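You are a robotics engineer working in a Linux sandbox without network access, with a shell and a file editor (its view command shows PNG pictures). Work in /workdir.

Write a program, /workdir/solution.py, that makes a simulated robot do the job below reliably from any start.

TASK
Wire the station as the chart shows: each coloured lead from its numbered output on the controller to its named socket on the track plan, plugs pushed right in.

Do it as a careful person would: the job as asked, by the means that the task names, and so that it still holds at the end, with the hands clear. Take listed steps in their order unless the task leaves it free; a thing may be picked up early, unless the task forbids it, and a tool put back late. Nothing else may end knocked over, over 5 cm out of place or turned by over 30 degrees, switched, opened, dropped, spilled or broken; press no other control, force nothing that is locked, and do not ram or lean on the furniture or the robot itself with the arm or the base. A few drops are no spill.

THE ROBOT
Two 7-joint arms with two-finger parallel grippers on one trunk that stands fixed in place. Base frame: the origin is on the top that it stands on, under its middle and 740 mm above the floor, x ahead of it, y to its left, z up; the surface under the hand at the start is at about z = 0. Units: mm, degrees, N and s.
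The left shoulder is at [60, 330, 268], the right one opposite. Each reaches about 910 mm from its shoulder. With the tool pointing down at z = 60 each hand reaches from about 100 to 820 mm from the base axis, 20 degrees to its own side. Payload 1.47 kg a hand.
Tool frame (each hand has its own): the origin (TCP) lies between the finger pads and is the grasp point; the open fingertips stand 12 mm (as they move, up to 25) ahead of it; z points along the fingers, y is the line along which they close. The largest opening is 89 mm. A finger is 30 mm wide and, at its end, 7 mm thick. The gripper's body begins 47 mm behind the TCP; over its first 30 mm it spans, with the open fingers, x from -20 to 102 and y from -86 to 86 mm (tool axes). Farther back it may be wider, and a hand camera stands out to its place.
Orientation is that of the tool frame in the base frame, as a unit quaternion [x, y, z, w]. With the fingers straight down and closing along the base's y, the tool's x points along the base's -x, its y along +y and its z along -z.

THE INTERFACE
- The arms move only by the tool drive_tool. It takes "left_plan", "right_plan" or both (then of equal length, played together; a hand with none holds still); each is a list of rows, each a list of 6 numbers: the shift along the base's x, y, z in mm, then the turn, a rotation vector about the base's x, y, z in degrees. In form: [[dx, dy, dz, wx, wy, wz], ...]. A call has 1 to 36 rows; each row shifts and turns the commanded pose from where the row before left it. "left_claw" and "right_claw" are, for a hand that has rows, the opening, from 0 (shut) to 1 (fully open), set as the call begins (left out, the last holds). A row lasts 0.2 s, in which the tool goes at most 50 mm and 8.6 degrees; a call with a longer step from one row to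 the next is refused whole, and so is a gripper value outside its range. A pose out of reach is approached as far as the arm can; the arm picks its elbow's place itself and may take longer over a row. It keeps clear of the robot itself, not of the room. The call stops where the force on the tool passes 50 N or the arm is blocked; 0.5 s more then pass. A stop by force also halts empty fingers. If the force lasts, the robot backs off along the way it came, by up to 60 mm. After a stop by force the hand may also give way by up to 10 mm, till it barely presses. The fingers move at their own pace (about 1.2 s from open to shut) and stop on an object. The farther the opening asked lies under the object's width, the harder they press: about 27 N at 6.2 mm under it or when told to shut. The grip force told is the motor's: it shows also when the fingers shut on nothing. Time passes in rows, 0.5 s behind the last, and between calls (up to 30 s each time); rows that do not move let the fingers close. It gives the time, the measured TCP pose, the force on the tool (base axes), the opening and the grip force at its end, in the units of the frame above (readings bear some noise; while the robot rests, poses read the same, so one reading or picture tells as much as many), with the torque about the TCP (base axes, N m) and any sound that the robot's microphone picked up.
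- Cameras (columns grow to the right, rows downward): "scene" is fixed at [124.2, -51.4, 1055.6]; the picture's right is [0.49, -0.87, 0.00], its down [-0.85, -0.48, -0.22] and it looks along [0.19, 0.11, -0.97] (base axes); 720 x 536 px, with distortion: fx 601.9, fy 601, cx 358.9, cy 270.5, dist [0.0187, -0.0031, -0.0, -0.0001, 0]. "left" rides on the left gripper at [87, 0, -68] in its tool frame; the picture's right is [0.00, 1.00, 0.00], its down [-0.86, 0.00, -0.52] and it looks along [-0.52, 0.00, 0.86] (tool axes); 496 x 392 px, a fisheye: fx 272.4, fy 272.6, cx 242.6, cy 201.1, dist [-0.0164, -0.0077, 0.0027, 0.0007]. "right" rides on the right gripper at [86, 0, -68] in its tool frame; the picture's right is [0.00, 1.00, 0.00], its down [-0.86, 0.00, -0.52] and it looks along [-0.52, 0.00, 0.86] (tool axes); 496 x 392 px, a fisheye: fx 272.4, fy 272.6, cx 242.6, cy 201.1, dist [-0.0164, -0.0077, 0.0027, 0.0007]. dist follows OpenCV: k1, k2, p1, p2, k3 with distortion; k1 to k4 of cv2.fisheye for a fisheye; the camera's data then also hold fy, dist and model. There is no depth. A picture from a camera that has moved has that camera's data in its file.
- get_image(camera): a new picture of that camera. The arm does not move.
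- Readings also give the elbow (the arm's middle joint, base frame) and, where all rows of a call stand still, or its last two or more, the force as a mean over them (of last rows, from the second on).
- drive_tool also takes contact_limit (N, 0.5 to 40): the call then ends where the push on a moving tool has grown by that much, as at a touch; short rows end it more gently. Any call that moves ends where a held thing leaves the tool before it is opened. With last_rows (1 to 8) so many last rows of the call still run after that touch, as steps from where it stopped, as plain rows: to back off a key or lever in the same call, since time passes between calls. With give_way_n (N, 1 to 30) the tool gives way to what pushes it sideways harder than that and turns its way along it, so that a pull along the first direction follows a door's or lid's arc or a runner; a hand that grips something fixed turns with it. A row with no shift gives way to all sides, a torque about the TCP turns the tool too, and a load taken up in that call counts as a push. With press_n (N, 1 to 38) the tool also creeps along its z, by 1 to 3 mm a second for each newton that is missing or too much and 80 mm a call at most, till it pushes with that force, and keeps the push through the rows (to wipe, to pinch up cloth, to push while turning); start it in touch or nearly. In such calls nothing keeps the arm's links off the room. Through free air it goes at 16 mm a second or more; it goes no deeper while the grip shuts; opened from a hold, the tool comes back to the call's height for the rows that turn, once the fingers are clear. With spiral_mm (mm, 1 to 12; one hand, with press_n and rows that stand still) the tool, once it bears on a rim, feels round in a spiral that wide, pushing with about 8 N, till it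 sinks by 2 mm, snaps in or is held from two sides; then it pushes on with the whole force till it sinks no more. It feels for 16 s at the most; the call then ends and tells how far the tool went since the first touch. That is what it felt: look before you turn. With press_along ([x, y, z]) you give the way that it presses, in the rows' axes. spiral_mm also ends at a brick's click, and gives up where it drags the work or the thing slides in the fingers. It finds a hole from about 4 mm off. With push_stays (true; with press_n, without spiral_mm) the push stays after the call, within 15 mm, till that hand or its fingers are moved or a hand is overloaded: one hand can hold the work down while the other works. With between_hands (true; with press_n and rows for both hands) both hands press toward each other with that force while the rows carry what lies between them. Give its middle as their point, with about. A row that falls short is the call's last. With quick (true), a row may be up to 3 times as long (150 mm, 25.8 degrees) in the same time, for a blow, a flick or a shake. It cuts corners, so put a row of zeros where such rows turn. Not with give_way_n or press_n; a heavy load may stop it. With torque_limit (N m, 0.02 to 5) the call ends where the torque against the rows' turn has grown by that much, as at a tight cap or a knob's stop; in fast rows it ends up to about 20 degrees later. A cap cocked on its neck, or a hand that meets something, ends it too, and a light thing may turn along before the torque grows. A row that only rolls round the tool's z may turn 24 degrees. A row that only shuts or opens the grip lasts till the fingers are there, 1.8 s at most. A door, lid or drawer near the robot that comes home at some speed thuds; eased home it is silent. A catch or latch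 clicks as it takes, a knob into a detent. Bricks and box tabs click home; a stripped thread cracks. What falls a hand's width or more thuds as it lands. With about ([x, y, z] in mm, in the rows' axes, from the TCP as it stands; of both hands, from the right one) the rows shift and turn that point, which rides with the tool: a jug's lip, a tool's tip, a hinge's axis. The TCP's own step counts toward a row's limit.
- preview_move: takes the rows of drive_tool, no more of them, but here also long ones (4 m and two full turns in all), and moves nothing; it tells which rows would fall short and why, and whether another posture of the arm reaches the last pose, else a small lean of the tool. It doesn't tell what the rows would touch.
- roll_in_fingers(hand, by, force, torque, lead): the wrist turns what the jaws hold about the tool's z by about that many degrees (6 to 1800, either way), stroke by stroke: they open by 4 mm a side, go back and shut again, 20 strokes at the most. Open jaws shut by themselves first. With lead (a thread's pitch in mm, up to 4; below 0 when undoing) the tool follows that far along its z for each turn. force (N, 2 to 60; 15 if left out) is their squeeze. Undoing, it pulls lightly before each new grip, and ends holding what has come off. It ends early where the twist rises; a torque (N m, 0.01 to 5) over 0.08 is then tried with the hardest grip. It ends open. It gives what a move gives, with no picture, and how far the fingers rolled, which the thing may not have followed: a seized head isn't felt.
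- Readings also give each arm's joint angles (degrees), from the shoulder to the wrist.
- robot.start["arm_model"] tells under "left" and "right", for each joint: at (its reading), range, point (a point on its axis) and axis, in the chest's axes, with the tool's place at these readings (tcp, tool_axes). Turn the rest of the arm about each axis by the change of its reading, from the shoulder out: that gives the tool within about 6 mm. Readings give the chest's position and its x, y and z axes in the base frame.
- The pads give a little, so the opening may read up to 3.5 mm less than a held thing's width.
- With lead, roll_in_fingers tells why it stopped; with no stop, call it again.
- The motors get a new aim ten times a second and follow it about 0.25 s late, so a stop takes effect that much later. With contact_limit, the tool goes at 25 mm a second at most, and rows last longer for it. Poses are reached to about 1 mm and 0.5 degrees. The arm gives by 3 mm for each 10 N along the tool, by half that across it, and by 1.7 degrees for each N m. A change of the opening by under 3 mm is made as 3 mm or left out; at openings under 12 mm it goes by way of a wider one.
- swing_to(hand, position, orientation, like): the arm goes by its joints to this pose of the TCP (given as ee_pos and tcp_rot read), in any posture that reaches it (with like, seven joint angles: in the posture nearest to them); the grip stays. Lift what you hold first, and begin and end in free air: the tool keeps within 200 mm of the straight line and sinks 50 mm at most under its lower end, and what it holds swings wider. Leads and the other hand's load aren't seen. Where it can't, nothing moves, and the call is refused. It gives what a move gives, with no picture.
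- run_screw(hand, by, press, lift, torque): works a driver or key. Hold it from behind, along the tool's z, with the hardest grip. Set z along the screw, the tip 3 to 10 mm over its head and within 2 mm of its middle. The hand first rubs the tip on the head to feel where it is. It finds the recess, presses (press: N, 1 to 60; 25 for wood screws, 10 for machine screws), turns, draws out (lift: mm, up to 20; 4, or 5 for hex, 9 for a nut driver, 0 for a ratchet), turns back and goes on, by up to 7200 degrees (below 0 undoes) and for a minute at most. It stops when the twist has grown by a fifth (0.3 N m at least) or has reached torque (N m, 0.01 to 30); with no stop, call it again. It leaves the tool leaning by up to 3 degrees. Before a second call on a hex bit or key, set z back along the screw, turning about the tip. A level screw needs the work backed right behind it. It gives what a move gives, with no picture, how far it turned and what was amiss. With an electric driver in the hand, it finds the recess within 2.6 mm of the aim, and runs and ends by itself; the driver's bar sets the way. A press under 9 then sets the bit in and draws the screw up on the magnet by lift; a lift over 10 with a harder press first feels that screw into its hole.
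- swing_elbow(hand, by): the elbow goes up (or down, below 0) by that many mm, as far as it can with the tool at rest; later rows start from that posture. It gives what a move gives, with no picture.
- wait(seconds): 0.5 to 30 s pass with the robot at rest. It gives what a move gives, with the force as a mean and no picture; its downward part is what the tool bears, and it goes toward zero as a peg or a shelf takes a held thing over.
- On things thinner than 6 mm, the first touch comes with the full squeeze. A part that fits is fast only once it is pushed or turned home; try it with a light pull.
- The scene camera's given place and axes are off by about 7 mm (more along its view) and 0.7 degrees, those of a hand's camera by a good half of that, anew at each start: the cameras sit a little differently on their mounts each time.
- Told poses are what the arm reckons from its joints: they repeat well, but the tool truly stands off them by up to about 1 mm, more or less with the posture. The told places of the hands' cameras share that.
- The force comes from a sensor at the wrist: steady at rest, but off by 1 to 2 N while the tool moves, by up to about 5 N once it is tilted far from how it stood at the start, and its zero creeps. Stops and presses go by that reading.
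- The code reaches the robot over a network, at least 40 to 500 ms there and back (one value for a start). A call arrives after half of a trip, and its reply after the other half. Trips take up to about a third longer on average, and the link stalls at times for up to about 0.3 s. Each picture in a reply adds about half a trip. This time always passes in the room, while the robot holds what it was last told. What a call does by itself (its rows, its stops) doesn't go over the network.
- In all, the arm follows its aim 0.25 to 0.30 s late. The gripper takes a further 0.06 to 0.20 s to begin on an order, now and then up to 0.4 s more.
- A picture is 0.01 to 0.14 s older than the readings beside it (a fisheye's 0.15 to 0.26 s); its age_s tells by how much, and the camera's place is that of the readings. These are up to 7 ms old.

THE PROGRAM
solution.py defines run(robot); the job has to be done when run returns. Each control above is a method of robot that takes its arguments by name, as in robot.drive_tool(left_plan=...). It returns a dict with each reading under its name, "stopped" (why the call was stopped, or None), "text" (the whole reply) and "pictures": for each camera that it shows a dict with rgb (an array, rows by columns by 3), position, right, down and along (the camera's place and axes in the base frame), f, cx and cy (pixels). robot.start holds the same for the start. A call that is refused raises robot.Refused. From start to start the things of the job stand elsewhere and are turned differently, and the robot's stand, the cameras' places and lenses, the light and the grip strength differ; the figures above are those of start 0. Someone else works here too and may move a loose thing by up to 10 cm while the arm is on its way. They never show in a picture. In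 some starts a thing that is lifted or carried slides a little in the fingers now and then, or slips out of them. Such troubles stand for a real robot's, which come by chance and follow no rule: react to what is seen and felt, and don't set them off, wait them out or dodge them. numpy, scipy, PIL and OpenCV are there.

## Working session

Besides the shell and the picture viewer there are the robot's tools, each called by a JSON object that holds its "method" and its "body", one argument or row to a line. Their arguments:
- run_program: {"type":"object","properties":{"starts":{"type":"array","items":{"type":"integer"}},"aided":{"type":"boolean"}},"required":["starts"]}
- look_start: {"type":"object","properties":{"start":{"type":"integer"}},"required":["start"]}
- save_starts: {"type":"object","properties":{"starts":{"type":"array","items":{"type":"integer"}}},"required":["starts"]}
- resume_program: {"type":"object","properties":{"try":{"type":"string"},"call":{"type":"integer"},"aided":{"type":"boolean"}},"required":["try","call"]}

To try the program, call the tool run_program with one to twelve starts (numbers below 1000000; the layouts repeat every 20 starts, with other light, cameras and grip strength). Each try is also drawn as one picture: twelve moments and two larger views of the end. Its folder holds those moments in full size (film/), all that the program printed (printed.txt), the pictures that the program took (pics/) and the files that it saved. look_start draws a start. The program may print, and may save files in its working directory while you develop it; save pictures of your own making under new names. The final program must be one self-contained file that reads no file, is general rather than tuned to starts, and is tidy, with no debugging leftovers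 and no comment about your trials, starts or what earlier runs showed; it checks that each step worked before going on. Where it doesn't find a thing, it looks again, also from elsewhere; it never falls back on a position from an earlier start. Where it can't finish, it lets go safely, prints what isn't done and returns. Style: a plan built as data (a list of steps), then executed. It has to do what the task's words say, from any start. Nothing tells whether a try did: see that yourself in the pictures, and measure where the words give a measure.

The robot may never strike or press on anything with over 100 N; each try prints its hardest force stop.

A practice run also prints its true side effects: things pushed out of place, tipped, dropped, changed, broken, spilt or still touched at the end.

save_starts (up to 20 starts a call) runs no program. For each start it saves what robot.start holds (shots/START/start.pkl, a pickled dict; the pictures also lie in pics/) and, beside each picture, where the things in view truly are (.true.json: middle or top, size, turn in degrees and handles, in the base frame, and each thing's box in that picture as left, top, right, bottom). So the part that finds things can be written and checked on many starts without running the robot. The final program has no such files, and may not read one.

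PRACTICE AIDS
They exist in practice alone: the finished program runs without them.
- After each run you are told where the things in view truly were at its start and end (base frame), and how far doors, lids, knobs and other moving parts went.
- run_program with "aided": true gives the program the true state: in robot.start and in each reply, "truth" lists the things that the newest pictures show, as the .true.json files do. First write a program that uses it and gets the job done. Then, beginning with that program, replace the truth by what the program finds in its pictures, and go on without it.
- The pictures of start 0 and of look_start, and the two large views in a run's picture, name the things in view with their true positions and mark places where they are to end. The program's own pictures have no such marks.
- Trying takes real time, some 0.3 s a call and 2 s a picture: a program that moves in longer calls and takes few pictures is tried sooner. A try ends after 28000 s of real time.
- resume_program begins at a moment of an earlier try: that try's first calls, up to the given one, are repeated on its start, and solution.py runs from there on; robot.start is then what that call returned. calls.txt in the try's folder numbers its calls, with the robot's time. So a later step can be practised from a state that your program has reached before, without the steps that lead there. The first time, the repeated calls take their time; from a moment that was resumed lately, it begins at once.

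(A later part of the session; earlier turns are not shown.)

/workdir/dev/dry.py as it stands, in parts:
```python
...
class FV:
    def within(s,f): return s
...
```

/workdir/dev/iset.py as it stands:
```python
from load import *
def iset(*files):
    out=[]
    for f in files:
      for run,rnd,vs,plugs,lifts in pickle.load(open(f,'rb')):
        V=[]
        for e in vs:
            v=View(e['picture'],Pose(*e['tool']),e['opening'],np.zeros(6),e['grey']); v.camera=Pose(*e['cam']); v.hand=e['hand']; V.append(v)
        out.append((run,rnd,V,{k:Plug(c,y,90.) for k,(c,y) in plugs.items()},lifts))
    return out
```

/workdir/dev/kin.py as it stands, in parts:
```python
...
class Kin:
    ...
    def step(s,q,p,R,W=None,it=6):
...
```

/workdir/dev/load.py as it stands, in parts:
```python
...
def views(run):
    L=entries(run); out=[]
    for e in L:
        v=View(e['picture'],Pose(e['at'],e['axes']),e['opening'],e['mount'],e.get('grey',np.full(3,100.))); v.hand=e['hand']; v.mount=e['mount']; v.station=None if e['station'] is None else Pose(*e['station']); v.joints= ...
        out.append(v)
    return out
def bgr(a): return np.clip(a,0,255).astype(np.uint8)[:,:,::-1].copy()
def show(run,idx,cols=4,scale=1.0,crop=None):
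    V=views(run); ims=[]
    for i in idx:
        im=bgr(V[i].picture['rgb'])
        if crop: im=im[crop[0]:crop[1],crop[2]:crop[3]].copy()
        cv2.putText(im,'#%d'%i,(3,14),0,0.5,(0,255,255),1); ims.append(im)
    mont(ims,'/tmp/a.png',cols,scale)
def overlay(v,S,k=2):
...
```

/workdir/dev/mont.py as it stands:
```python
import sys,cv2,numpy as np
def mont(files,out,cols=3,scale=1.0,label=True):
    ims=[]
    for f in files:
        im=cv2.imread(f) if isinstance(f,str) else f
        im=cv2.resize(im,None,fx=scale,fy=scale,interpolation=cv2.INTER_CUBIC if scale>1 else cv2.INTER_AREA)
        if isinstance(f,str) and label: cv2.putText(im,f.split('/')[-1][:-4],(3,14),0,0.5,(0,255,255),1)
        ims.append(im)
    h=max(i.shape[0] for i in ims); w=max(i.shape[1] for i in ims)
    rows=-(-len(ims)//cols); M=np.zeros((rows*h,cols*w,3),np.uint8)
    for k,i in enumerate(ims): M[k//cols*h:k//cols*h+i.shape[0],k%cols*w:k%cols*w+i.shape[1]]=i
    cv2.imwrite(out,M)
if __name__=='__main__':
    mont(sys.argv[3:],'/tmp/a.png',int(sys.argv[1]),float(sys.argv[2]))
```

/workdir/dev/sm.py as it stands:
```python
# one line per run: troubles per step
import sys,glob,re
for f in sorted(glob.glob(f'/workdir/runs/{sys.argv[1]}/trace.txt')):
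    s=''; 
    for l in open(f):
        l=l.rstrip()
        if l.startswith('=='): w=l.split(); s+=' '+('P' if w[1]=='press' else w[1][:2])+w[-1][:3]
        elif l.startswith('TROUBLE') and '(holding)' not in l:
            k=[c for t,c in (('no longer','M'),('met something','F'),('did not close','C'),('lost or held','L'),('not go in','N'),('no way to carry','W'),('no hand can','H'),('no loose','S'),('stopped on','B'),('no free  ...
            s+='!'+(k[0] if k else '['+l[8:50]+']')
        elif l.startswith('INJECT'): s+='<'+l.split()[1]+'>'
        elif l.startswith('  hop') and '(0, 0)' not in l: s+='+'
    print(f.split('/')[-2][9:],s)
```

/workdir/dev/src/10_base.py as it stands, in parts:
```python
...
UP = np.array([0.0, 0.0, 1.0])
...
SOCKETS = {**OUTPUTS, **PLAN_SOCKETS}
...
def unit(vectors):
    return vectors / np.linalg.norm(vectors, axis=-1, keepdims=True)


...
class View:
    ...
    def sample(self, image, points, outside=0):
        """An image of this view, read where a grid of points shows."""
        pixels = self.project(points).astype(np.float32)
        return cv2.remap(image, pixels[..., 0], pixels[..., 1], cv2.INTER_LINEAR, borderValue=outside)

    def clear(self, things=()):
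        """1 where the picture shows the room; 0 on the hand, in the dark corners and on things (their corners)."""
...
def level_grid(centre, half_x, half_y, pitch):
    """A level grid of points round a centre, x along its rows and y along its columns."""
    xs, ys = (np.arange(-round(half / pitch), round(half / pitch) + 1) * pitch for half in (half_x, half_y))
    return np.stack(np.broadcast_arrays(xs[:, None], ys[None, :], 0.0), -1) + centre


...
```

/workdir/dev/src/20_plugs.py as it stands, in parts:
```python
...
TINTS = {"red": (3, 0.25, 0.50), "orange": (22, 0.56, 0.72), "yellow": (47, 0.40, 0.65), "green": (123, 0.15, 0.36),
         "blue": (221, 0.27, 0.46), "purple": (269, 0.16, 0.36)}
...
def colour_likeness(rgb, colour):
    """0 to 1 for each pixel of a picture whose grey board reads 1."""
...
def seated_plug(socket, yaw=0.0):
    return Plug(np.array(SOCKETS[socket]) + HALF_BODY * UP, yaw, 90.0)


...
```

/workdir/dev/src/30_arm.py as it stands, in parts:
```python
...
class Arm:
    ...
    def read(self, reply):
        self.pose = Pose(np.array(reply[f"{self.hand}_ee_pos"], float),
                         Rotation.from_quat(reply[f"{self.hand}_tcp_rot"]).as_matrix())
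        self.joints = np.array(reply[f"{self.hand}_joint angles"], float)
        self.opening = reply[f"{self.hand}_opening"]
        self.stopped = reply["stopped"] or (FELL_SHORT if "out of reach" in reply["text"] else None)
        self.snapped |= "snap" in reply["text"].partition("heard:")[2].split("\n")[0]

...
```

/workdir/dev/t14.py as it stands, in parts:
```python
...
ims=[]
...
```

{"method": "run_program", "body": {
  "starts": [60,61,64,65,66,68,69,70,72,75,76,78]
}}

```text
start 60: the program ran to its end; ended at 1185 s after 603 calls; force stops 0; side effects: none; picture: runs/018_start60/film.png
truly, at the start (base frame, mm): red lead middle [347.0, -247.0, 14.0]; red plug middle [237.0, -226.0, 18.0], turned 88.0 degrees; red plug middle [236.0, -259.0, 18.0], turned 88.0 degrees; blue lead middle [366.0, 230.0, 14.0]; blue plug middle [257.0, 250.0, 18.0], turned 88.0 degrees; blue plug middle [255.0, 217.0, 18.0], turned 88.0 degrees; yellow lead middle [341.0, -388.0, 14.0]; yellow plug middle [232.0, -366.0, 18.0], turned 88.0 degrees; yellow plug middle [231.0, -399.0, 18.0], turned 88.0 degrees; green lead middle [363.0, 162.0, 14.0]; green plug middle [254.0, 183.0, 18.0], turned 88.0 degrees; green plug middle [253.0, 150.0, 18.0], turned 88.0 degrees; white lead middle [369.0, 296.0, 14.0]; white plug middle [259.0, 317.0, 18.0], turned 88.0 degrees; white plug middle [258.0, 284.0, 18.0], turned 88.0 degrees; purple lead middle [344.0, -318.0, 14.0]
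truly, at the end (base frame, mm): red lead middle [304.0, -76.0, 81.0]; red plug middle [364.0, -43.0, 51.0], turned 72.0 degrees; red plug middle [253.0, 3.0, 61.0], turned 117.0 degrees; blue lead middle [358.0, 28.0, 69.0]; blue plug middle [404.0, -40.0, 51.0], turned -33.0 degrees; blue plug middle [256.0, 87.0, 61.0], turned 103.0 degrees; yellow lead middle [320.0, -76.0, 100.0]; yellow plug middle [428.0, -131.0, 51.0], turned 12.0 degrees; yellow plug middle [254.0, 45.0, 61.0], turned 118.0 degrees; green lead middle [322.0, 5.0, 65.0]; green plug middle [249.0, -80.0, 61.0], turned -31.0 degrees; green plug middle [367.0, 42.0, 51.0], turned 43.0 degrees; white lead middle [348.0, -58.0, 94.0]; white plug middle [360.0, -128.0, 51.0], turned 29.0 degrees; white plug middle [251.0, -38.0, 61.0], turned 103.0 degrees; purple lead middle [341.0, -125.0, 77.0]
The station is wired.
cpu 53 t 1185 calls 589

start 61: the program ran to its end; ended at 1057 s after 612 calls; force stops 0; side effects: none; picture: runs/018_start61/film.png
truly, at the start (base frame, mm): red lead middle [362.0, -194.0, 14.0]; red plug middle [252.0, -174.0, 18.0], turned 89.0 degrees; red plug middle [252.0, -207.0, 18.0], turned 89.0 degrees; blue lead middle [373.0, 284.0, 14.0]; blue plug middle [264.0, 302.0, 18.0], turned 89.0 degrees; blue plug middle [263.0, 269.0, 18.0], turned 89.0 degrees; yellow lead middle [359.0, -334.0, 14.0]; yellow plug middle [249.0, -314.0, 18.0], turned 89.0 degrees; yellow plug middle [248.0, -347.0, 18.0], turned 89.0 degrees; green lead middle [372.0, 216.0, 14.0]; green plug middle [262.0, 235.0, 18.0], turned 89.0 degrees; green plug middle [261.0, 202.0, 18.0], turned 89.0 degrees; white lead middle [375.0, 350.0, 14.0]; white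 plug middle [265.0, 369.0, 18.0], turned 89.0 degrees; white plug middle [265.0, 336.0, 18.0], turned 89.0 degrees; purple lead middle [361.0, -264.0, 14.0]
truly, at the end (base frame, mm): red lead middle [317.0, -28.0, 94.0]; red plug middle [376.0, 11.0, 52.0], turned 73.0 degrees; red plug middle [264.0, 56.0, 61.0], turned 103.0 degrees; blue lead middle [369.0, 83.0, 69.0]; blue plug middle [416.0, 15.0, 51.0], turned -32.0 degrees; blue plug middle [266.0, 140.0, 61.0], turned 118.0 degrees; yellow lead middle [332.0, -23.0, 102.0]; yellow plug middle [442.0, -75.0, 51.0], turned 13.0 degrees; yellow plug middle [265.0, 98.0, 62.0], turned 103.0 degrees; green lead middle [333.0, 58.0, 65.0]; green plug middle [262.0, -28.0, 62.0], turned -30.0 degrees; green plug middle [378.0, 96.0, 51.0], turned 44.0 degrees; white lead middle [353.0, 4.0, 87.0]; white plug middle [373.0, -74.0, 51.0], turned 89.0 degrees; white plug middle [263.0, 14.0, 62.0], turned 104.0 degrees; purple lead middle [353.0, -69.0, 77.0]
The station is wired.
cpu 50 t 1057 calls 598

start 64: the program ran to its end; ended at 1053 s after 612 calls; force stops 0; side effects: none; picture: runs/018_start64/film.png
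truly, at the start (base frame, mm): red lead middle [384.0, -239.0, 14.0]; red plug middle [273.0, -229.0, 18.0], turned 94.0 degrees; red plug middle [275.0, -262.0, 18.0], turned 94.0 degrees; blue lead middle [355.0, 238.0, 14.0]; blue plug middle [244.0, 247.0, 18.0], turned 94.0 degrees; blue plug middle [246.0, 214.0, 18.0], turned 94.0 degrees; yellow lead middle [393.0, -379.0, 14.0]; yellow plug middle [282.0, -369.0, 18.0], turned 94.0 degrees; yellow plug middle [284.0, -402.0, 18.0], turned 94.0 degrees; green lead middle [359.0, 170.0, 14.0]; green plug middle [248.0, 180.0, 18.0], turned 94.0 degrees; green plug middle [250.0, 147.0, 18.0], turned 94.0 degrees; white lead middle [351.0, 304.0, 14.0]; white plug middle [240.0, 314.0, 18.0], turned 94.0 degrees; white plug middle [242.0, 281.0, 18.0], turned 94.0 degrees; purple lead middle [389.0, -309.0, 14.0]
truly, at the end (base frame, mm): red lead middle [323.0, -76.0, 88.0]; red plug middle [380.0, -34.0, 51.0], turned 78.0 degrees; red plug middle [265.0, 1.0, 62.0], turned 109.0 degrees; blue lead middle [373.0, 40.0, 70.0]; blue plug middle [420.0, -26.0, 51.0], turned 34.0 degrees; blue plug middle [260.0, 85.0, 61.0], turned 108.0 degrees; yellow lead middle [339.0, -72.0, 102.0]; yellow plug middle [453.0, -114.0, 51.0], turned 18.0 degrees; yellow plug middle [262.0, 43.0, 61.0], turned 109.0 degrees; green lead middle [333.0, 9.0, 64.0]; green plug middle [270.0, -82.0, 61.0], turned -25.0 degrees; green plug middle [375.0, 51.0, 51.0], turned 49.0 degrees; white lead middle [365.0, -51.0, 91.0]; white plug middle [386.0, -119.0, 52.0], turned 33.0 degrees; white plug middle [268.0, -41.0, 61.0], turned 93.0 degrees; purple lead middle [365.0, -118.0, 77.0]
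The station is wired.
cpu 51 t 1053 calls 598

start 65: the program ran to its end; ended at 1087 s after 602 calls; force stops 0; side effects: none; picture: runs/018_start65/film.png
truly, at the start (base frame, mm): red lead middle [321.0, -198.0, 14.0]; red plug middle [211.0, -179.0, 18.0], turned 88.0 degrees; red plug middle [210.0, -212.0, 18.0], turned 88.0 degrees; blue lead middle [333.0, 279.0, 14.0]; blue plug middle [224.0, 298.0, 18.0], turned 88.0 degrees; blue plug middle [223.0, 265.0, 18.0], turned 88.0 degrees; yellow lead middle [317.0, -339.0, 14.0]; yellow plug middle [207.0, -319.0, 18.0], turned 88.0 degrees; yellow plug middle [207.0, -352.0, 18.0], turned 88.0 degrees; green lead middle [332.0, 211.0, 14.0]; green plug middle [222.0, 231.0, 18.0], turned 88.0 degrees; green plug middle [221.0, 198.0, 18.0], turned 88.0 degrees; white lead middle [335.0, 345.0, 14.0]; white plug middle [226.0, 365.0, 18.0], turned 88.0 degrees; white plug middle [225.0, 332.0, 18.0], turned 88.0 degrees; purple lead middle [319.0, -269.0, 14.0]
truly, at the end (base frame, mm): red lead middle [273.0, -33.0, 97.0]; red plug middle [335.0, 6.0, 51.0], turned 72.0 degrees; red plug middle [223.0, 51.0, 61.0], turned 73.0 degrees; blue lead middle [329.0, 79.0, 70.0]; blue plug middle [375.0, 10.0, 51.0], turned -32.0 degrees; blue plug middle [226.0, 135.0, 61.0], turned 103.0 degrees; yellow lead middle [289.0, -29.0, 103.0]; yellow plug middle [401.0, -80.0, 51.0], turned 13.0 degrees; yellow plug middle [225.0, 93.0, 61.0], turned 88.0 degrees; green lead middle [291.0, 59.0, 68.0]; green plug middle [221.0, -33.0, 61.0], turned 15.0 degrees; green plug middle [337.0, 91.0, 51.0], turned 44.0 degrees; white lead middle [323.0, -11.0, 90.0]; white plug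 middle [333.0, -79.0, 52.0], turned 29.0 degrees; white plug middle [222.0, 9.0, 61.0], turned 118.0 degrees; purple lead middle [313.0, -75.0, 78.0]
The station is wired.
cpu 49 t 1086 calls 588

start 66: the program ran to its end; ended at 2109 s after 1380 calls; force stops 0; side effects: none; picture: runs/018_start66/film.png
truly, at the start (base frame, mm): red lead middle [369.0, -146.0, 14.0]; red plug middle [259.0, -126.0, 18.0], turned 88.0 degrees; red plug middle [258.0, -159.0, 18.0], turned 88.0 degrees; blue lead middle [387.0, 330.0, 14.0]; blue plug middle [278.0, 351.0, 18.0], turned 88.0 degrees; blue plug middle [277.0, 318.0, 18.0], turned 88.0 degrees; yellow lead middle [363.0, -287.0, 14.0]; yellow plug middle [254.0, -266.0, 18.0], turned 88.0 degrees; yellow plug middle [253.0, -299.0, 18.0], turned 88.0 degrees; green lead middle [385.0, 263.0, 14.0]; green plug middle [275.0, 284.0, 18.0], turned 88.0 degrees; green plug middle [274.0, 251.0, 18.0], turned 88.0 degrees; white lead middle [390.0, 397.0, 14.0]; white plug middle [281.0, 418.0, 18.0], turned 88.0 degrees; white plug middle [279.0, 385.0, 18.0], turned 88.0 degrees; purple lead middle [366.0, -217.0, 14.0]
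truly, at the end (base frame, mm): red lead middle [352.0, 38.0, 70.0]; red plug middle [385.0, 58.0, 51.0], turned 162.0 degrees; red plug middle [274.0, 104.0, 62.0], turned 118.0 degrees; blue lead middle [375.0, 127.0, 69.0]; blue plug middle [426.0, 61.0, 51.0], turned -17.0 degrees; blue plug middle [277.0, 188.0, 61.0], turned 132.0 degrees; yellow lead middle [344.0, 26.0, 96.0]; yellow plug middle [450.0, -30.0, 51.0], turned 12.0 degrees; yellow plug middle [276.0, 146.0, 61.0], turned 118.0 degrees; green lead middle [344.0, 105.0, 66.0]; green plug middle [271.0, 20.0, 61.0], turned -31.0 degrees; green plug middle [389.0, 143.0, 51.0], turned 44.0 degrees; white lead middle [373.0, 41.0, 87.0]; white plug middle [382.0, -26.0, 52.0], turned 12.0 degrees; white plug middle [273.0, 62.0, 61.0], turned 87.0 degrees; purple lead middle [355.0, -17.0, 75.0]
Not done: plug the white lead into EAST
cpu 110 t 2109 calls 1366

start 68: the program ran to its end; ended at 1322 s after 608 calls; force stops 0; side effects: none; picture: runs/018_start68/film.png
truly, at the start (base frame, mm): red lead middle [358.0, -139.0, 14.0]; red plug middle [248.0, -121.0, 18.0], turned 90.0 degrees; red plug middle [248.0, -154.0, 18.0], turned 90.0 degrees; blue lead middle [361.0, 339.0, 14.0]; blue plug middle [251.0, 356.0, 18.0], turned 90.0 degrees; blue plug middle [251.0, 323.0, 18.0], turned 90.0 degrees; yellow lead middle [357.0, -279.0, 14.0]; yellow plug middle [247.0, -261.0, 18.0], turned 90.0 degrees; yellow plug middle [247.0, -294.0, 18.0], turned 90.0 degrees; green lead middle [361.0, 271.0, 14.0]; green plug middle [251.0, 289.0, 18.0], turned 90.0 degrees; green plug middle [251.0, 256.0, 18.0], turned 90.0 degrees; white lead middle [362.0, 405.0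, 14.0]; white plug middle [252.0, 423.0, 18.0], turned 90.0 degrees; white plug middle [252.0, 390.0, 18.0], turned 90.0 degrees; purple lead middle [358.0, -209.0, 14.0]
truly, at the end (base frame, mm): red lead middle [320.0, 35.0, 69.0]; red plug middle [368.0, 66.0, 51.0], turned 89.0 degrees; red plug middle [256.0, 109.0, 61.0], turned 134.0 degrees; blue lead middle [360.0, 138.0, 68.0]; blue plug middle [408.0, 71.0, 51.0], turned -31.0 degrees; blue plug middle [256.0, 193.0, 61.0], turned 148.0 degrees; yellow lead middle [326.0, 35.0, 103.0]; yellow plug middle [435.0, -19.0, 51.0], turned -16.0 degrees; yellow plug middle [256.0, 151.0, 61.0], turned 120.0 degrees; green lead middle [327.0, 113.0, 69.0]; green plug middle [255.0, 25.0, 61.0], turned -15.0 degrees; green plug middle [369.0, 151.0, 51.0], turned 45.0 degrees; white lead middle [351.0, 55.0, 99.0]; white plug middle [367.0, -19.0, 51.0], turned 90.0 degrees; white plug middle [255.0, 67.0, 61.0], turned 89.0 degrees; purple lead middle [338.0, -3.0, 101.0]
The station is wired.
cpu 52 t 1322 calls 594

start 69: the program ran to its end; ended at 1030 s after 594 calls; force stops 0; side effects: none; picture: runs/018_start69/film.png
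truly, at the start (base frame, mm): red lead middle [327.0, -246.0, 14.0]; red plug middle [218.0, -225.0, 18.0], turned 88.0 degrees; red plug middle [217.0, -257.0, 18.0], turned 88.0 degrees; blue lead middle [347.0, 231.0, 14.0]; blue plug middle [238.0, 252.0, 18.0], turned 88.0 degrees; blue plug middle [237.0, 219.0, 18.0], turned 88.0 degrees; yellow lead middle [322.0, -386.0, 14.0]; yellow plug middle [212.0, -364.0, 18.0], turned 88.0 degrees; yellow plug middle [211.0, -397.0, 18.0], turned 88.0 degrees; green lead middle [344.0, 164.0, 14.0]; green plug middle [235.0, 185.0, 18.0], turned 88.0 degrees; green plug middle [234.0, 152.0, 18.0], turned 88.0 degrees; white lead middle [350.0, 298.0, 14.0]; white plug middle [241.0, 319.0, 18.0], turned 88.0 degrees; white plug middle [239.0, 286.0, 18.0], turned 88.0 degrees; purple lead middle [325.0, -316.0, 14.0]
truly, at the end (base frame, mm): red lead middle [293.0, -71.0, 66.0]; red plug middle [345.0, -41.0, 51.0], turned 86.0 degrees; red plug middle [234.0, 5.0, 61.0], turned 132.0 degrees; blue lead middle [345.0, 29.0, 69.0]; blue plug middle [385.0, -38.0, 51.0], turned -18.0 degrees; blue plug middle [237.0, 89.0, 61.0], turned 86.0 degrees; yellow lead middle [298.0, -77.0, 102.0]; yellow plug middle [409.0, -129.0, 51.0], turned 12.0 degrees; yellow plug middle [236.0, 47.0, 61.0], turned 73.0 degrees; green lead middle [304.0, 10.0, 70.0]; green plug middle [230.0, -78.0, 61.0], turned 13.0 degrees; green plug middle [348.0, 44.0, 51.0], turned 42.0 degrees; white lead middle [331.0, -58.0, 82.0]; white plug middle [341.0, -126.0, 51.0], turned 12.0 degrees; white plug middle [232.0, -37.0, 61.0], turned 103.0 degrees; purple lead middle [312.0, -115.0, 78.0]
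The station is wired.
cpu 48 t 1030 calls 580

start 70: the program ran to its end; ended at 1243 s after 649 calls; force stops 0; side effects: none; picture: runs/018_start70/film.png
truly, at the start (base frame, mm): red lead middle [349.0, -238.0, 14.0]; red plug middle [239.0, -221.0, 18.0], turned 90.0 degrees; red plug middle [239.0, -254.0, 18.0], turned 90.0 degrees; blue lead middle [351.0, 239.0, 14.0]; blue plug middle [241.0, 256.0, 18.0], turned 90.0 degrees; blue plug middle [241.0, 223.0, 18.0], turned 90.0 degrees; yellow lead middle [348.0, -378.0, 14.0]; yellow plug middle [238.0, -361.0, 18.0], turned 90.0 degrees; yellow plug middle [238.0, -394.0, 18.0], turned 90.0 degrees; green lead middle [351.0, 172.0, 14.0]; green plug middle [241.0, 189.0, 18.0], turned 90.0 degrees; green plug middle [241.0, 156.0, 18.0], turned 90.0 degrees; white lead middle [351.0, 306.0, 14.0]; white plug middle [241.0, 323.0, 18.0], turned 90.0 degrees; white plug middle [241.0, 290.0, 18.0], turned 90.0 degrees; purple lead middle [349.0, -308.0, 14.0]
truly, at the end (base frame, mm): red lead middle [287.0, -71.0, 77.0]; red plug middle [358.0, -33.0, 51.0], turned 14.0 degrees; red plug middle [246.0, 9.0, 61.0], turned 119.0 degrees; blue lead middle [356.0, 37.0, 69.0]; blue plug middle [399.0, -28.0, 51.0], turned -15.0 degrees; blue plug middle [246.0, 93.0, 62.0], turned 89.0 degrees; yellow lead middle [317.0, -66.0, 100.0]; yellow plug middle [426.0, -118.0, 51.0], turned 15.0 degrees; yellow plug middle [246.0, 51.0, 61.0], turned 120.0 degrees; green lead middle [318.0, 16.0, 71.0]; green plug middle [245.0, -74.0, 61.0], turned 1.0 degrees; green plug middle [359.0, 52.0, 51.0], turned 45.0 degrees; white lead middle [343.0, -48.0, 86.0]; white plug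 middle [358.0, -118.0, 51.0], turned 31.0 degrees; white plug middle [246.0, -33.0, 61.0], turned 105.0 degrees; purple lead middle [336.0, -113.0, 80.0]
The station is wired.
cpu 52 t 1243 calls 635

start 72: the program ran to its end; ended at 1130 s after 666 calls; force stops 0; side effects: none; picture: runs/018_start72/film.png
truly, at the start (base frame, mm): red lead middle [338.0, -200.0, 14.0]; red plug middle [228.0, -183.0, 18.0], turned 90.0 degrees; red plug middle [228.0, -216.0, 18.0], turned 90.0 degrees; blue lead middle [338.0, 277.0, 14.0]; blue plug middle [228.0, 294.0, 18.0], turned 90.0 degrees; blue plug middle [228.0, 261.0, 18.0], turned 90.0 degrees; yellow lead middle [339.0, -340.0, 14.0]; yellow plug middle [228.0, -323.0, 18.0], turned 90.0 degrees; yellow plug middle [228.0, -356.0, 18.0], turned 90.0 degrees; green lead middle [338.0, 210.0, 14.0]; green plug middle [228.0, 227.0, 18.0], turned 90.0 degrees; green plug middle [228.0, 194.0, 18.0], turned 90.0 degrees; white lead middle [338.0, 344.0, 14.0]; white plug middle [228.0, 361.0, 18.0], turned 90.0 degrees; white plug middle [228.0, 328.0, 18.0], turned 90.0 degrees; purple lead middle [339.0, -270.0, 14.0]
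truly, at the end (base frame, mm): red lead middle [282.0, -31.0, 73.0]; red plug middle [347.0, 5.0, 51.0], turned 74.0 degrees; red plug middle [234.0, 47.0, 61.0], turned 74.0 degrees; blue lead middle [345.0, 73.0, 71.0]; blue plug middle [387.0, 10.0, 51.0], turned -15.0 degrees; blue plug middle [234.0, 131.0, 61.0], turned 90.0 degrees; yellow lead middle [302.0, -31.0, 102.0]; yellow plug middle [415.0, -80.0, 51.0], turned 15.0 degrees; yellow plug middle [234.0, 89.0, 61.0], turned 90.0 degrees; green lead middle [297.0, 59.0, 65.0]; green plug middle [234.0, -37.0, 61.0], turned 16.0 degrees; green plug middle [347.0, 90.0, 51.0], turned 46.0 degrees; white lead middle [332.0, -17.0, 76.0]; white plug middle [347.0, -80.0, 52.0], turned 16.0 degrees; white plug middle [234.0, 5.0, 61.0], turned 120.0 degrees; purple lead middle [331.0, -78.0, 79.0]
The station is wired.
cpu 52 t 1130 calls 652

start 75: the program ran to its end; ended at 1110 s after 595 calls; force stops 0; side effects: none; picture: runs/018_start75/film.png
truly, at the start (base frame, mm): red lead middle [363.0, -245.0, 14.0]; red plug middle [253.0, -225.0, 18.0], turned 88.0 degrees; red plug middle [252.0, -258.0, 18.0], turned 88.0 degrees; blue lead middle [378.0, 232.0, 14.0]; blue plug middle [268.0, 252.0, 18.0], turned 88.0 degrees; blue plug middle [267.0, 219.0, 18.0], turned 88.0 degrees; yellow lead middle [359.0, -385.0, 14.0]; yellow plug middle [249.0, -365.0, 18.0], turned 88.0 degrees; yellow plug middle [248.0, -398.0, 18.0], turned 88.0 degrees; green lead middle [376.0, 165.0, 14.0]; green plug middle [266.0, 185.0, 18.0], turned 88.0 degrees; green plug middle [265.0, 152.0, 18.0], turned 88.0 degrees; white lead middle [380.0, 299.0, 14.0]; white plug middle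 [271.0, 319.0, 18.0], turned 88.0 degrees; white plug middle [270.0, 286.0, 18.0], turned 88.0 degrees; purple lead middle [361.0, -315.0, 14.0]
truly, at the end (base frame, mm): red lead middle [318.0, -76.0, 86.0]; red plug middle [378.0, -40.0, 51.0], turned 72.0 degrees; red plug middle [267.0, 5.0, 62.0], turned 102.0 degrees; blue lead middle [372.0, 30.0, 68.0]; blue plug middle [418.0, -37.0, 51.0], turned -17.0 degrees; blue plug middle [269.0, 89.0, 61.0], turned 103.0 degrees; yellow lead middle [333.0, -74.0, 103.0]; yellow plug middle [443.0, -127.0, 52.0], turned 13.0 degrees; yellow plug middle [268.0, 47.0, 61.0], turned 103.0 degrees; green lead middle [337.0, 9.0, 67.0]; green plug middle [264.0, -79.0, 61.0], turned -16.0 degrees; green plug middle [381.0, 45.0, 51.0], turned 43.0 degrees; white lead middle [361.0, -56.0, 92.0]; white plug middle [375.0, -125.0, 51.0], turned 28.0 degrees; white plug middle [265.0, -37.0, 61.0], turned 88.0 degrees; purple lead middle [357.0, -124.0, 77.0]
The station is wired.
cpu 50 t 1110 calls 581

start 76: the program ran to its end; ended at 1049 s after 618 calls; force stops 0; side effects: none; picture: runs/018_start76/film.png
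truly, at the start (base frame, mm): red lead middle [389.0, -236.0, 14.0]; red plug middle [278.0, -224.0, 18.0], turned 92.0 degrees; red plug middle [280.0, -257.0, 18.0], turned 92.0 degrees; blue lead middle [369.0, 241.0, 14.0]; blue plug middle [259.0, 252.0, 18.0], turned 92.0 degrees; blue plug middle [260.0, 219.0, 18.0], turned 92.0 degrees; yellow lead middle [395.0, -377.0, 14.0]; yellow plug middle [284.0, -364.0, 18.0], turned 92.0 degrees; yellow plug middle [285.0, -397.0, 18.0], turned 92.0 degrees; green lead middle [372.0, 173.0, 14.0]; green plug middle [261.0, 185.0, 18.0], turned 92.0 degrees; green plug middle [263.0, 152.0, 18.0], turned 92.0 degrees; white lead middle [366.0, 307.0, 14.0]; white plug middle [256.0, 319.0, 18.0], turned 92.0 degrees; white plug middle [257.0, 286.0, 18.0], turned 92.0 degrees; purple lead middle [392.0, -307.0, 14.0]
truly, at the end (base frame, mm): red lead middle [332.0, -72.0, 86.0]; red plug middle [389.0, -31.0, 52.0], turned 76.0 degrees; red plug middle [275.0, 6.0, 61.0], turned 107.0 degrees; blue lead middle [377.0, 39.0, 68.0]; blue plug middle [429.0, -25.0, 51.0], turned -28.0 degrees; blue plug middle [271.0, 90.0, 61.0], turned 107.0 degrees; yellow lead middle [348.0, -68.0, 101.0]; yellow plug middle [461.0, -113.0, 52.0], turned 16.0 degrees; yellow plug middle [273.0, 48.0, 61.0], turned 107.0 degrees; green lead middle [342.0, 13.0, 64.0]; green plug middle [278.0, -78.0, 61.0], turned -26.0 degrees; green plug middle [386.0, 54.0, 52.0], turned 47.0 degrees; white lead middle [374.0, -48.0, 91.0]; white plug middle [393.0, -116.0, 52.0], turned 32.0 degrees; white plug middle [276.0, -36.0, 61.0], turned 92.0 degrees; purple lead middle [371.0, -115.0, 77.0]
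The station is wired.
cpu 50 t 1049 calls 604

start 78: the program ran to its end; ended at 1158 s after 646 calls; force stops 0; side effects: none; picture: runs/018_start78/film.png
truly, at the start (base frame, mm): red lead middle [340.0, -244.0, 14.0]; red plug middle [231.0, -217.0, 18.0], turned 85.0 degrees; red plug middle [228.0, -250.0, 18.0], turned 85.0 degrees; blue lead middle [383.0, 232.0, 14.0]; blue plug middle [275.0, 258.0, 18.0], turned 85.0 degrees; blue plug middle [272.0, 225.0, 18.0], turned 85.0 degrees; yellow lead middle [327.0, -384.0, 14.0]; yellow plug middle [219.0, -357.0, 18.0], turned 85.0 degrees; yellow plug middle [216.0, -389.0, 18.0], turned 85.0 degrees; green lead middle [377.0, 165.0, 14.0]; green plug middle [269.0, 191.0, 18.0], turned 85.0 degrees; green plug middle [266.0, 158.0, 18.0], turned 85.0 degrees; white lead middle [389.0, 298.0, 14.0]; white plug middle [281.0, 325.0, 18.0], turned 85.0 degrees; white plug middle [278.0, 292.0, 18.0], turned 85.0 degrees; purple lead middle [333.0, -314.0, 14.0]
truly, at the end (base frame, mm): red lead middle [294.0, -68.0, 70.0]; red plug middle [367.0, -40.0, 52.0], turned 8.0 degrees; red plug middle [258.0, 12.0, 61.0], turned 114.0 degrees; blue lead middle [370.0, 29.0, 69.0]; blue plug middle [407.0, -39.0, 52.0], turned -21.0 degrees; blue plug middle [266.0, 95.0, 61.0], turned 84.0 degrees; yellow lead middle [321.0, -72.0, 106.0]; yellow plug middle [427.0, -131.0, 51.0], turned 9.0 degrees; yellow plug middle [262.0, 53.0, 61.0], turned 100.0 degrees; green lead middle [331.0, 6.0, 68.0]; green plug middle [251.0, -72.0, 61.0], turned -35.0 degrees; green plug middle [375.0, 44.0, 52.0], turned 39.0 degrees; white lead middle [349.0, -56.0, 84.0]; white plug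 middle [359.0, -125.0, 52.0], turned 9.0 degrees; white plug middle [255.0, -30.0, 61.0], turned 70.0 degrees; purple lead middle [340.0, -119.0, 80.0]
The station is wired.
cpu 50 t 1158 calls 632
```

```bash
cd /workdir/dev; python3 sm.py '018*' | cut -c1-330; python3 - <<'E'
import glob
for f in sorted(glob.glob('/workdir/runs/018*/trace.txt')):
    for l in open(f):
        if l.startswith('  fits'): fits=eval(l[7:])
        if l.startswith('  seated?'):
            h=eval(l[10:],{'inf':99}); print(f.split('/')[-2][-2:],{k:v for k,v in h.items() if v>1.2},{k:v for k,v in fits.items() if float(v)<0.25})
        if l.startswith(('UNSEATED','SWING')): print('   ',l.strip()[:150])
E
```

```text
60  grWES gr5 reMAI re3 bl1 blLOO pu7 puSIG wh4 whEAS yeYAR ye2 orLAM or6
61  grWES gr5 reMAI re3 bl1 blLOO pu7 puSIG wh4 whEAS yeYAR ye2 orLAM or6
64  grWES+ gr5 reMAI re3 bl1 blLOO pu7 puSIG wh4 whEAS yeYAR ye2 orLAM or6
65  grWES gr5 reMAI re3 bl1 blLOO pu7 puSIG wh4 whEAS yeYAR ye2 orLAM or6
66  grWES gr5 reMAI+ re3 bl1 blLOO pu7 puSIG wh4 whEAS yeYAR ye2 orLAM or6 PEAS whEAS!S whEAS!S whEAS!M whEAS!H whEAS!H whEAS!M whEAS!S whEAS!S whEAS!H whEAS!H whEAS!H whEAS!H whEAS!S whEAS!S whEAS!H whEAS!H whEAS!H whEAS!H
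68  reMAI re3 grWES gr5 bl1 blLOO pu7 puSIG wh4 whEAS yeYAR ye2 orLAM or6
69  reMAI re3 grWES gr5 bl1 blLOO pu7 puSIG wh4 whEAS yeYAR ye2 orLAM or6
70  reMAI re3 grWES gr5 bl1 blLOO pu7 puSIG wh4 whEAS yeYAR ye2 orLAM or6 P6
72  grWES gr5 reMAI re3 bl1 blLOO pu7 puSIG wh4 whEAS+ yeYAR ye2 orLAM or6 P4
75  grWES gr5 reMAI re3 bl1 blLOO pu7 puSIG wh4 whEAS yeYAR ye2 orLAM or6
76  grWES gr5 reMAI re3 bl1 blLOO pu7 puSIG wh4 whEAS yeYAR++ ye2 orLAM or6
78  reMAI re3 grWES gr5 bl1 blLOO pu7 puSIG wh4 whEAS yeYAR ye2 orLAM or6 P6
60 {} {'EAST': '0.16'}
61 {} {'EAST': '0.14'}
64 {} {'EAST': '0.17'}
65 {'output 4': 1.5} {'EAST': '0.16'}
66 {'EAST': 7.0} {'EAST': '0.21'}
    UNSEATED the plug does not go in
66 {} {}
66 {} {}
66 {} {}
68 {'EAST': 1.5} {'EAST': '0.19'}
69 {} {'LOOP': '0.19', 'EAST': '0.23'}
70 {'output 6': 2.0} {'EAST': '0.18'}
70 {} {'EAST': '0.17'}
72 {'output 4': 2.0} {'WEST': '0.22', 'EAST': '0.16'}
72 {'output 4': 1.5} {'WEST': '0.23', 'EAST': '0.15'}
75 {} {'EAST': '0.18'}
76 {} {'EAST': '0.18'}
78 {'output 6': 2.5, 'EAST': 1.5} {'EAST': '0.14'}
78 {'output 6': 3.0, 'output 4': 1.5, 'EAST': 1.5} {'EAST': '0.14'}
```

```bash
cd /workdir/dev; cat > mkset.py <<'E'
# python3 mkset.py 'RUNS*' out.pkl : inspection views and plugs
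from load import *
out=[]
for d in sorted(glob.glob(f'/workdir/runs/{sys.argv[1]}')):
    run=d.split('/')[-1]; V=views(run); looks=[]; yaws={}; rnd=0; lifts={}
    for l in open(d+'/trace.txt').read().split('\n'):
        if l.startswith('== '): key=tuple(l[3:].split(' ',1))
        if l.startswith('  carry'): yaw=float(l.split()[2])
        if 'push 2' in l and 'SNAP' in l and key[0]!='press': yaws[key]=yaw
        if l.startswith('INJECT lift'): lifts[key]=float(l.split()[2])
        if 'look #' in l: looks.append(int(l.split('#')[1]))
        if l.startswith('  seated?'):
            h=eval(l[10:],{'inf':99}); vs=[V[i].within(V[i].station) for i in looks[-8:]]
            out.append((run,rnd,[dict(picture=v.picture,cam=(v.camera.at,v.camera.axes),tool=(v.tool.at,v.tool.axes),opening=v.opening,grey=v.grey,hand=v.hand) for v in vs],{k:(seated_plug(k[1]).centre,y-V[-1].station.yaw) for k,y in yaws.items() if k[1] in h},lifts if rnd==0 else {})); rnd+=1
pickle.dump(out,open(sys.argv[2],'wb'))
E
python3 mkset.py '018*' set18.pkl
cat > t29.py <<'E'
# python3 t29.py set18.pkl 66:0:EAST 78:0:6 ...
from iset import *
D=iset(sys.argv[1]); ims=[]
for a_ in sys.argv[2:]:
  n,r,s=a_.split(':'); run,rnd,vs,plugs,_=[d for d in D if d[0].endswith('t'+n) and d[1]==int(r)][0]
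  p=[p for k,p in plugs.items() if k[1].endswith(s)][0]
  for i,v in enumerate(vs):
        t=v.camera.at-p.centre; a=unit(np.cross(UP,t)); u=unit(np.cross(t,a))
        g=p.centre+np.arange(26,-24,-.25)[:,None,None]*u+np.arange(-17,17,.25)[None,:,None]*a
        im=bgr(v.sample(v.rgb,g)*130)
        cv2.putText(im,'%s e%d d%d'%(n,np.degrees(np.arcsin(unit(t)[2])),np.linalg.norm(t)),(3,12),0,0.45,(0,255,255),1); ims.append(im)
mont(ims,'/tmp/a.png',8,1)
E
python3 t29.py set18.pkl 66:0:EAST 78:1:6 70:0:6 72:0:4; awk '/== press/{n++} n==1' ../runs/018_start78/trace.txt | head -16 | cut -c1-160
```

```text
== press orange output 6
l 0.20 s35 k0 | l 0.22 s30 k0 | r 0.22 s42 k0 | l 0.23 s42 k0
   .581 t1082 r swing at 382.9 -218.1 294.8 J [47, -37, -15, 141, -26, 69, -112] off 0.8 
   .582 t1083 r swing at 372.1 -485.4 300.8 J [49, -39, -55, 120, -29, 94, -131] off 1.1 
   .583 t1086 l swing at 468.7 181.1 250.5 J [82, -20, -46, 130, -42, 65, -105] off 3.7 
   .584 t1088 l swing at 227.1 -105.4 155.6 J [116, -4, -39, 139, -58, 38, -77] off 5.5 
   .585 t1089 l n=1  at 205.8 -97.3 155.6 err 0.7 0.8 0.6/0.1 F 0.7 0.1 -0.9 op 22.9 J [117, -6, -36, 141, -58, 40, -74] 
   .586 t1094 l n=10 {'contact_limit': 6} at 226.0 -105.9 83.7 err -0.6 0.2 0.0/0.3 F 0.5 0.2 -0.9 op 22.9 J [112, 10, -37, 140, -64, 26, -66] 
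   .587 t1095 l n=2  at 227.1 -106.4 83.6 err -0.1 -0.1 -0.0/0.3 F 0.4 0.1 -1.0 op 22.9 J [112, 10, -37, 140, -64, 25, -66] 
   .588 t1096 l n=1  at 227.1 -106.3 83.5 err -0.1 -0.0 -0.1/0.3 F 0.5 0.4 -0.8 op 12.0 J [112, 10, -37, 140, -64, 25, -66] 
   .590 l look #113
   .591 t1100 l n=18 {'contact_limit': 25} at 226.5 -107.0 83.0 err -0.7 -0.7 23.8/0.5 F 0.1 2.7 4.0 op 12.5 J [112, 10, -37, 140, -65, 26, -65] stopped in row 
    push 25 short 1.8 [ 0.2 -0.9] 
   .592 t1102 l n=1  at 226.5 -107.0 83.1 err 0.0 0.0 0.1/0.1 F 0.5 0.1 -1.2 op 23.1 J [112, 10, -37, 140, -65, 26, -65] 
   .593 t1104 l n=5 {'contact_limit': 6} at 204.7 -98.4 112.9 err -0.0 0.5 -2.7/0.6 F 0.4 0.0 -0.9 op 23.1 J [114, 2, -34, 142, -62, 33, -68] 
   .594 t1106 l n=5 {'contact_limit': 6} at 204.8 -98.3 153.1 err 0.1 0.6 -1.9/0.5 F 0.5 0.0 -1.1 op 23.1 J [114, -5, -32, 141, -58, 40, -74] 
```

View /tmp/a.png

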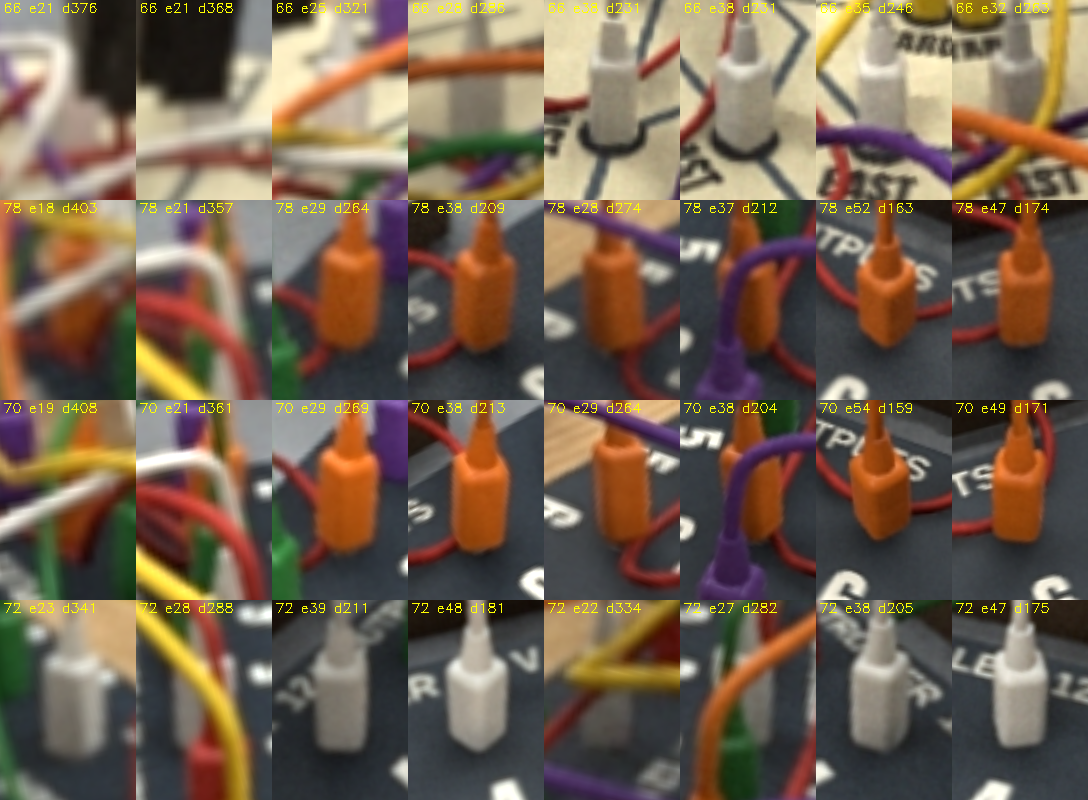

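```bash
cd /workdir/dev; cat > t36.py <<'E'
from load import *
R=[]
for d in sorted(glob.glob(f'/workdir/runs/{sys.argv[1]}')):
    run=d.split('/')[-1]; V=views(run); L=open(d+'/trace.txt').read().split('\n'); H={}
    for l in L:
        if l.startswith('  seated?') and not H: H=eval(l[10:],{'inf':99})
    for i,l in enumerate(L):
        if l.startswith('== '): step=l[3:].split(' ',1)
        if l.startswith('  socket'):
            v=V[int(L[i-1].split('#')[1])]; v=v.within(v.station); place=np.array(SOCKETS[step[1]],float)
            g=level_grid(place+2*UP,22,22,.25)
            like=np.max([colour_likeness(v.rgb,c) for c in TINTS],0)*v.clear()
            m=cv2.morphologyEx(v.sample(like,g),cv2.MORPH_OPEN,np.ones((7,7)))>0.5
            r=np.linalg.norm((g-place)[...,:2],axis=-1); dist=r[m].min() if m.any() else 30
            im=bgr(v.sample(v.rgb,g)*130)[::-1,::-1].copy(); cv2.circle(im,(88,88),34,(255,255,0),1)
            cv2.putText(im,'%s %s %.0f h%s'%(run[-2:],step[1][-4:],dist,H.get(step[1])),(2,12),0,0.45,(0,255,255),1); R.append((dist,im))
R.sort(key=lambda r:r[0]); print(len(R),np.array([r[0] for r in R[:40]]))
mont([r[1] for r in R[:28]],'/tmp/a.png',7,1)
E
python3 t36.py '018*'
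```

```text
168 [ 0.    0.    0.5   1.77  2.69  6.15  6.91  8.02 16.25 17.02 18.25 19.03 20.44 21.5  22.3  22.89 26.86 27.99 30.   30.   30.   30.   30.   30.   30.   30.   30.   30.
 30.   30.   30.   30.   30.   30.   30.   30.   30.   30.   30.   30.  ]
```

View /tmp/a.png

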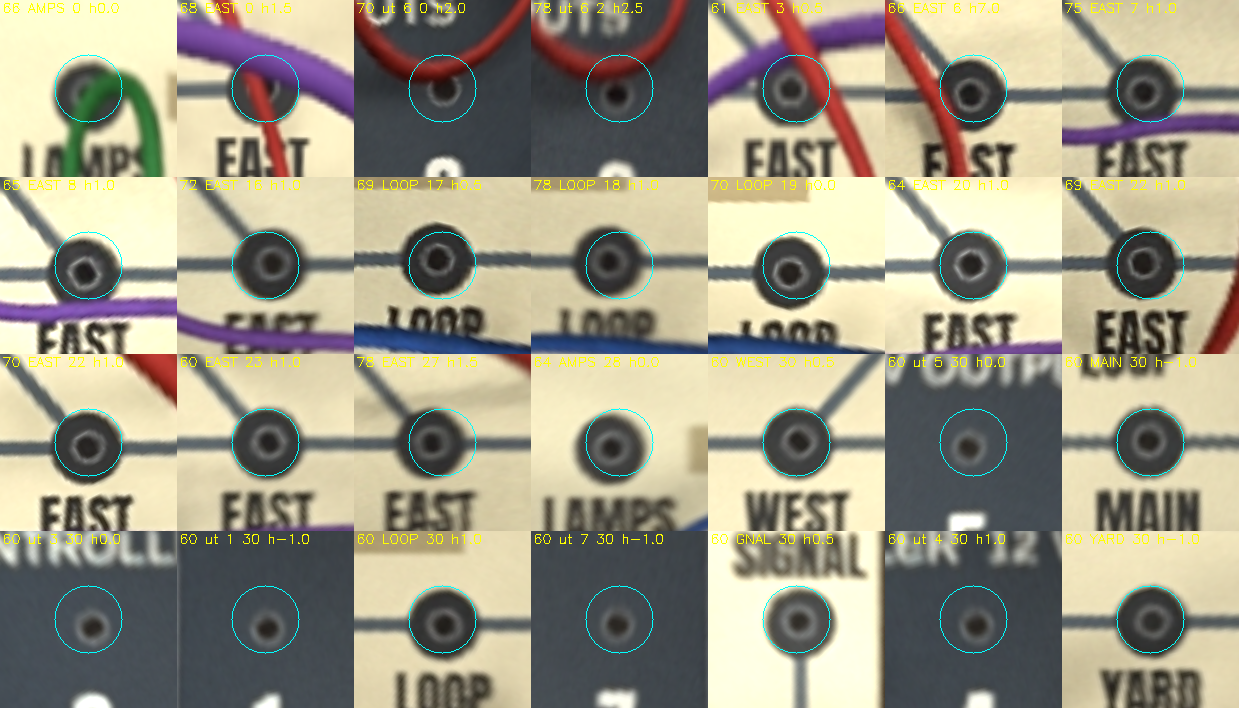

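```bash
cd /workdir/dev; cat state.py; for n in 78 70; do awk '/== orange output 6/{n++} n==1' ../runs/018_start$n/trace.txt | grep -A8 "carry yaw" | cut -c1-150; done; cat ../runs/018_start78/calls.txt | sed -n '520,545p' | tr '\n' ';'
```

```text
# python3 state.py run  -> python code that restores the calibration of a run into `job`
import sys,pickle,glob,numpy as np
def calib(run):
    from load import entries
    L=entries(run); out={}
    for e in L: out[e['hand']]=(e['mount'].round(4).tolist(),e['grey'].round(2).tolist(),e['station'][0].round(3).tolist(),float(np.degrees(np.arctan2(e['station'][1][1,0],e['station'][1][0,0]))))
    return out
if __name__=='__main__':
    print('CALIB=',{r:calib(r) for r in sys.argv[1:]})
    print('''def restored(robot, run):
    job = Job(robot)
    for arm in job.arms:
        m, g, at, yaw = CALIB[run][arm.hand]
        arm.mount, arm.grey, arm.station = np.array(m), np.array(g), Pose(np.array(at), turn("z", yaw))
    return job
''')
  carry yaw -20 cost 0.16 best -20
   .530 t1006 r n=34 {'contact_limit': 15} at 226.2 -106.3 155.4 err -0.6 0.4 0.4/0.2 F -0.4 0.1 0.0 op 12.0 J [81, -27, 2, 161, -44, 66, -50] 
   .532 r look #103
  socket None
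   .533 t1010 r n=9 {'contact_limit': 8} at 226.1 -107.2 95.2 err -0.7 -0.5 -0.1/0.2 F -0.5 -0.3 0.2 op 12.0 J [78, -16, 2, 163, -51, 56, -40] 
   .534 t1012 r n=2  at 226.5 -106.4 95.2 err -1.0 -0.2 -0.3/0.2 F -0.7 -0.3 -0.1 op 12.0 J [78, -15, 2, 163, -52, 56, -40] 
  hop (0, 0)
   .535 t1014 r n=27 {'contact_limit': 3.5} at 226.7 -106.2 89.8 err -0.8 0.0 31.5/0.2 F -0.2 -0.4 1.3 op 12.0 J [78, -14, 2, 163, -52, 55, -39] stopp
    push 3.5 short 9.5 [-0.3  0.4] 
  carry yaw -30 cost 0.28 best -30
   .530 t1081 r n=34 {'contact_limit': 15} at 225.6 -107.9 154.8 err -0.1 -2.2 -0.2/0.2 F 1.0 -0.3 -0.5 op 11.9 J [84, -21, -1, 156, -41, 71, -44] 
   .532 r look #105
  socket None
   .533 t1086 r n=9 {'contact_limit': 8} at 225.5 -107.4 95.8 err -0.2 -1.7 -0.6/0.2 F 0.8 -0.7 -0.3 op 11.9 J [82, -11, -1, 158, -46, 61, -35] 
   .534 t1087 r n=2  at 225.6 -106.1 97.1 err -0.3 -2.1 0.1/0.3 F 0.8 -0.6 -0.2 op 11.9 J [82, -10, -1, 157, -46, 61, -36] 
  hop (0, 0)
   .535 t1089 r n=28 {'contact_limit': 3.5} at 226.2 -106.2 89.4 err 0.3 -2.2 30.0/0.4 F 1.1 -0.8 1.1 op 11.9 J [81, -9, -1, 157, -47, 60, -34] stoppe
    push 3.5 short 8.0 [ 0.7 -0.2] 
520 952.9 s swing_to;521 954.0 s wait;522 954.1 s get_image;523 957.0 s swing_to;524 958.1 s wait;525 958.3 s get_image;526 960.3 s swing_to;527 961.5 s wait;528 961.6 s get_image;529 964.7 s swing_to;530 966.1 s swing_to;531 967.9 s swing_to;532 970.2 s swing_to;533 972.5 s swing_to;534 973.8 s drive_tool;535 974.9 s wait;536 975.0 s get_image;537 977.3 s drive_tool;538 979.2 s drive_tool;539 982.1 s drive_tool;540 983.5 s drive_tool;541 984.7 s wait;542 984.8 s get_image;543 985.0 s preview_move;544 1006.0 s drive_tool;545 1007.1 s wait;
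```

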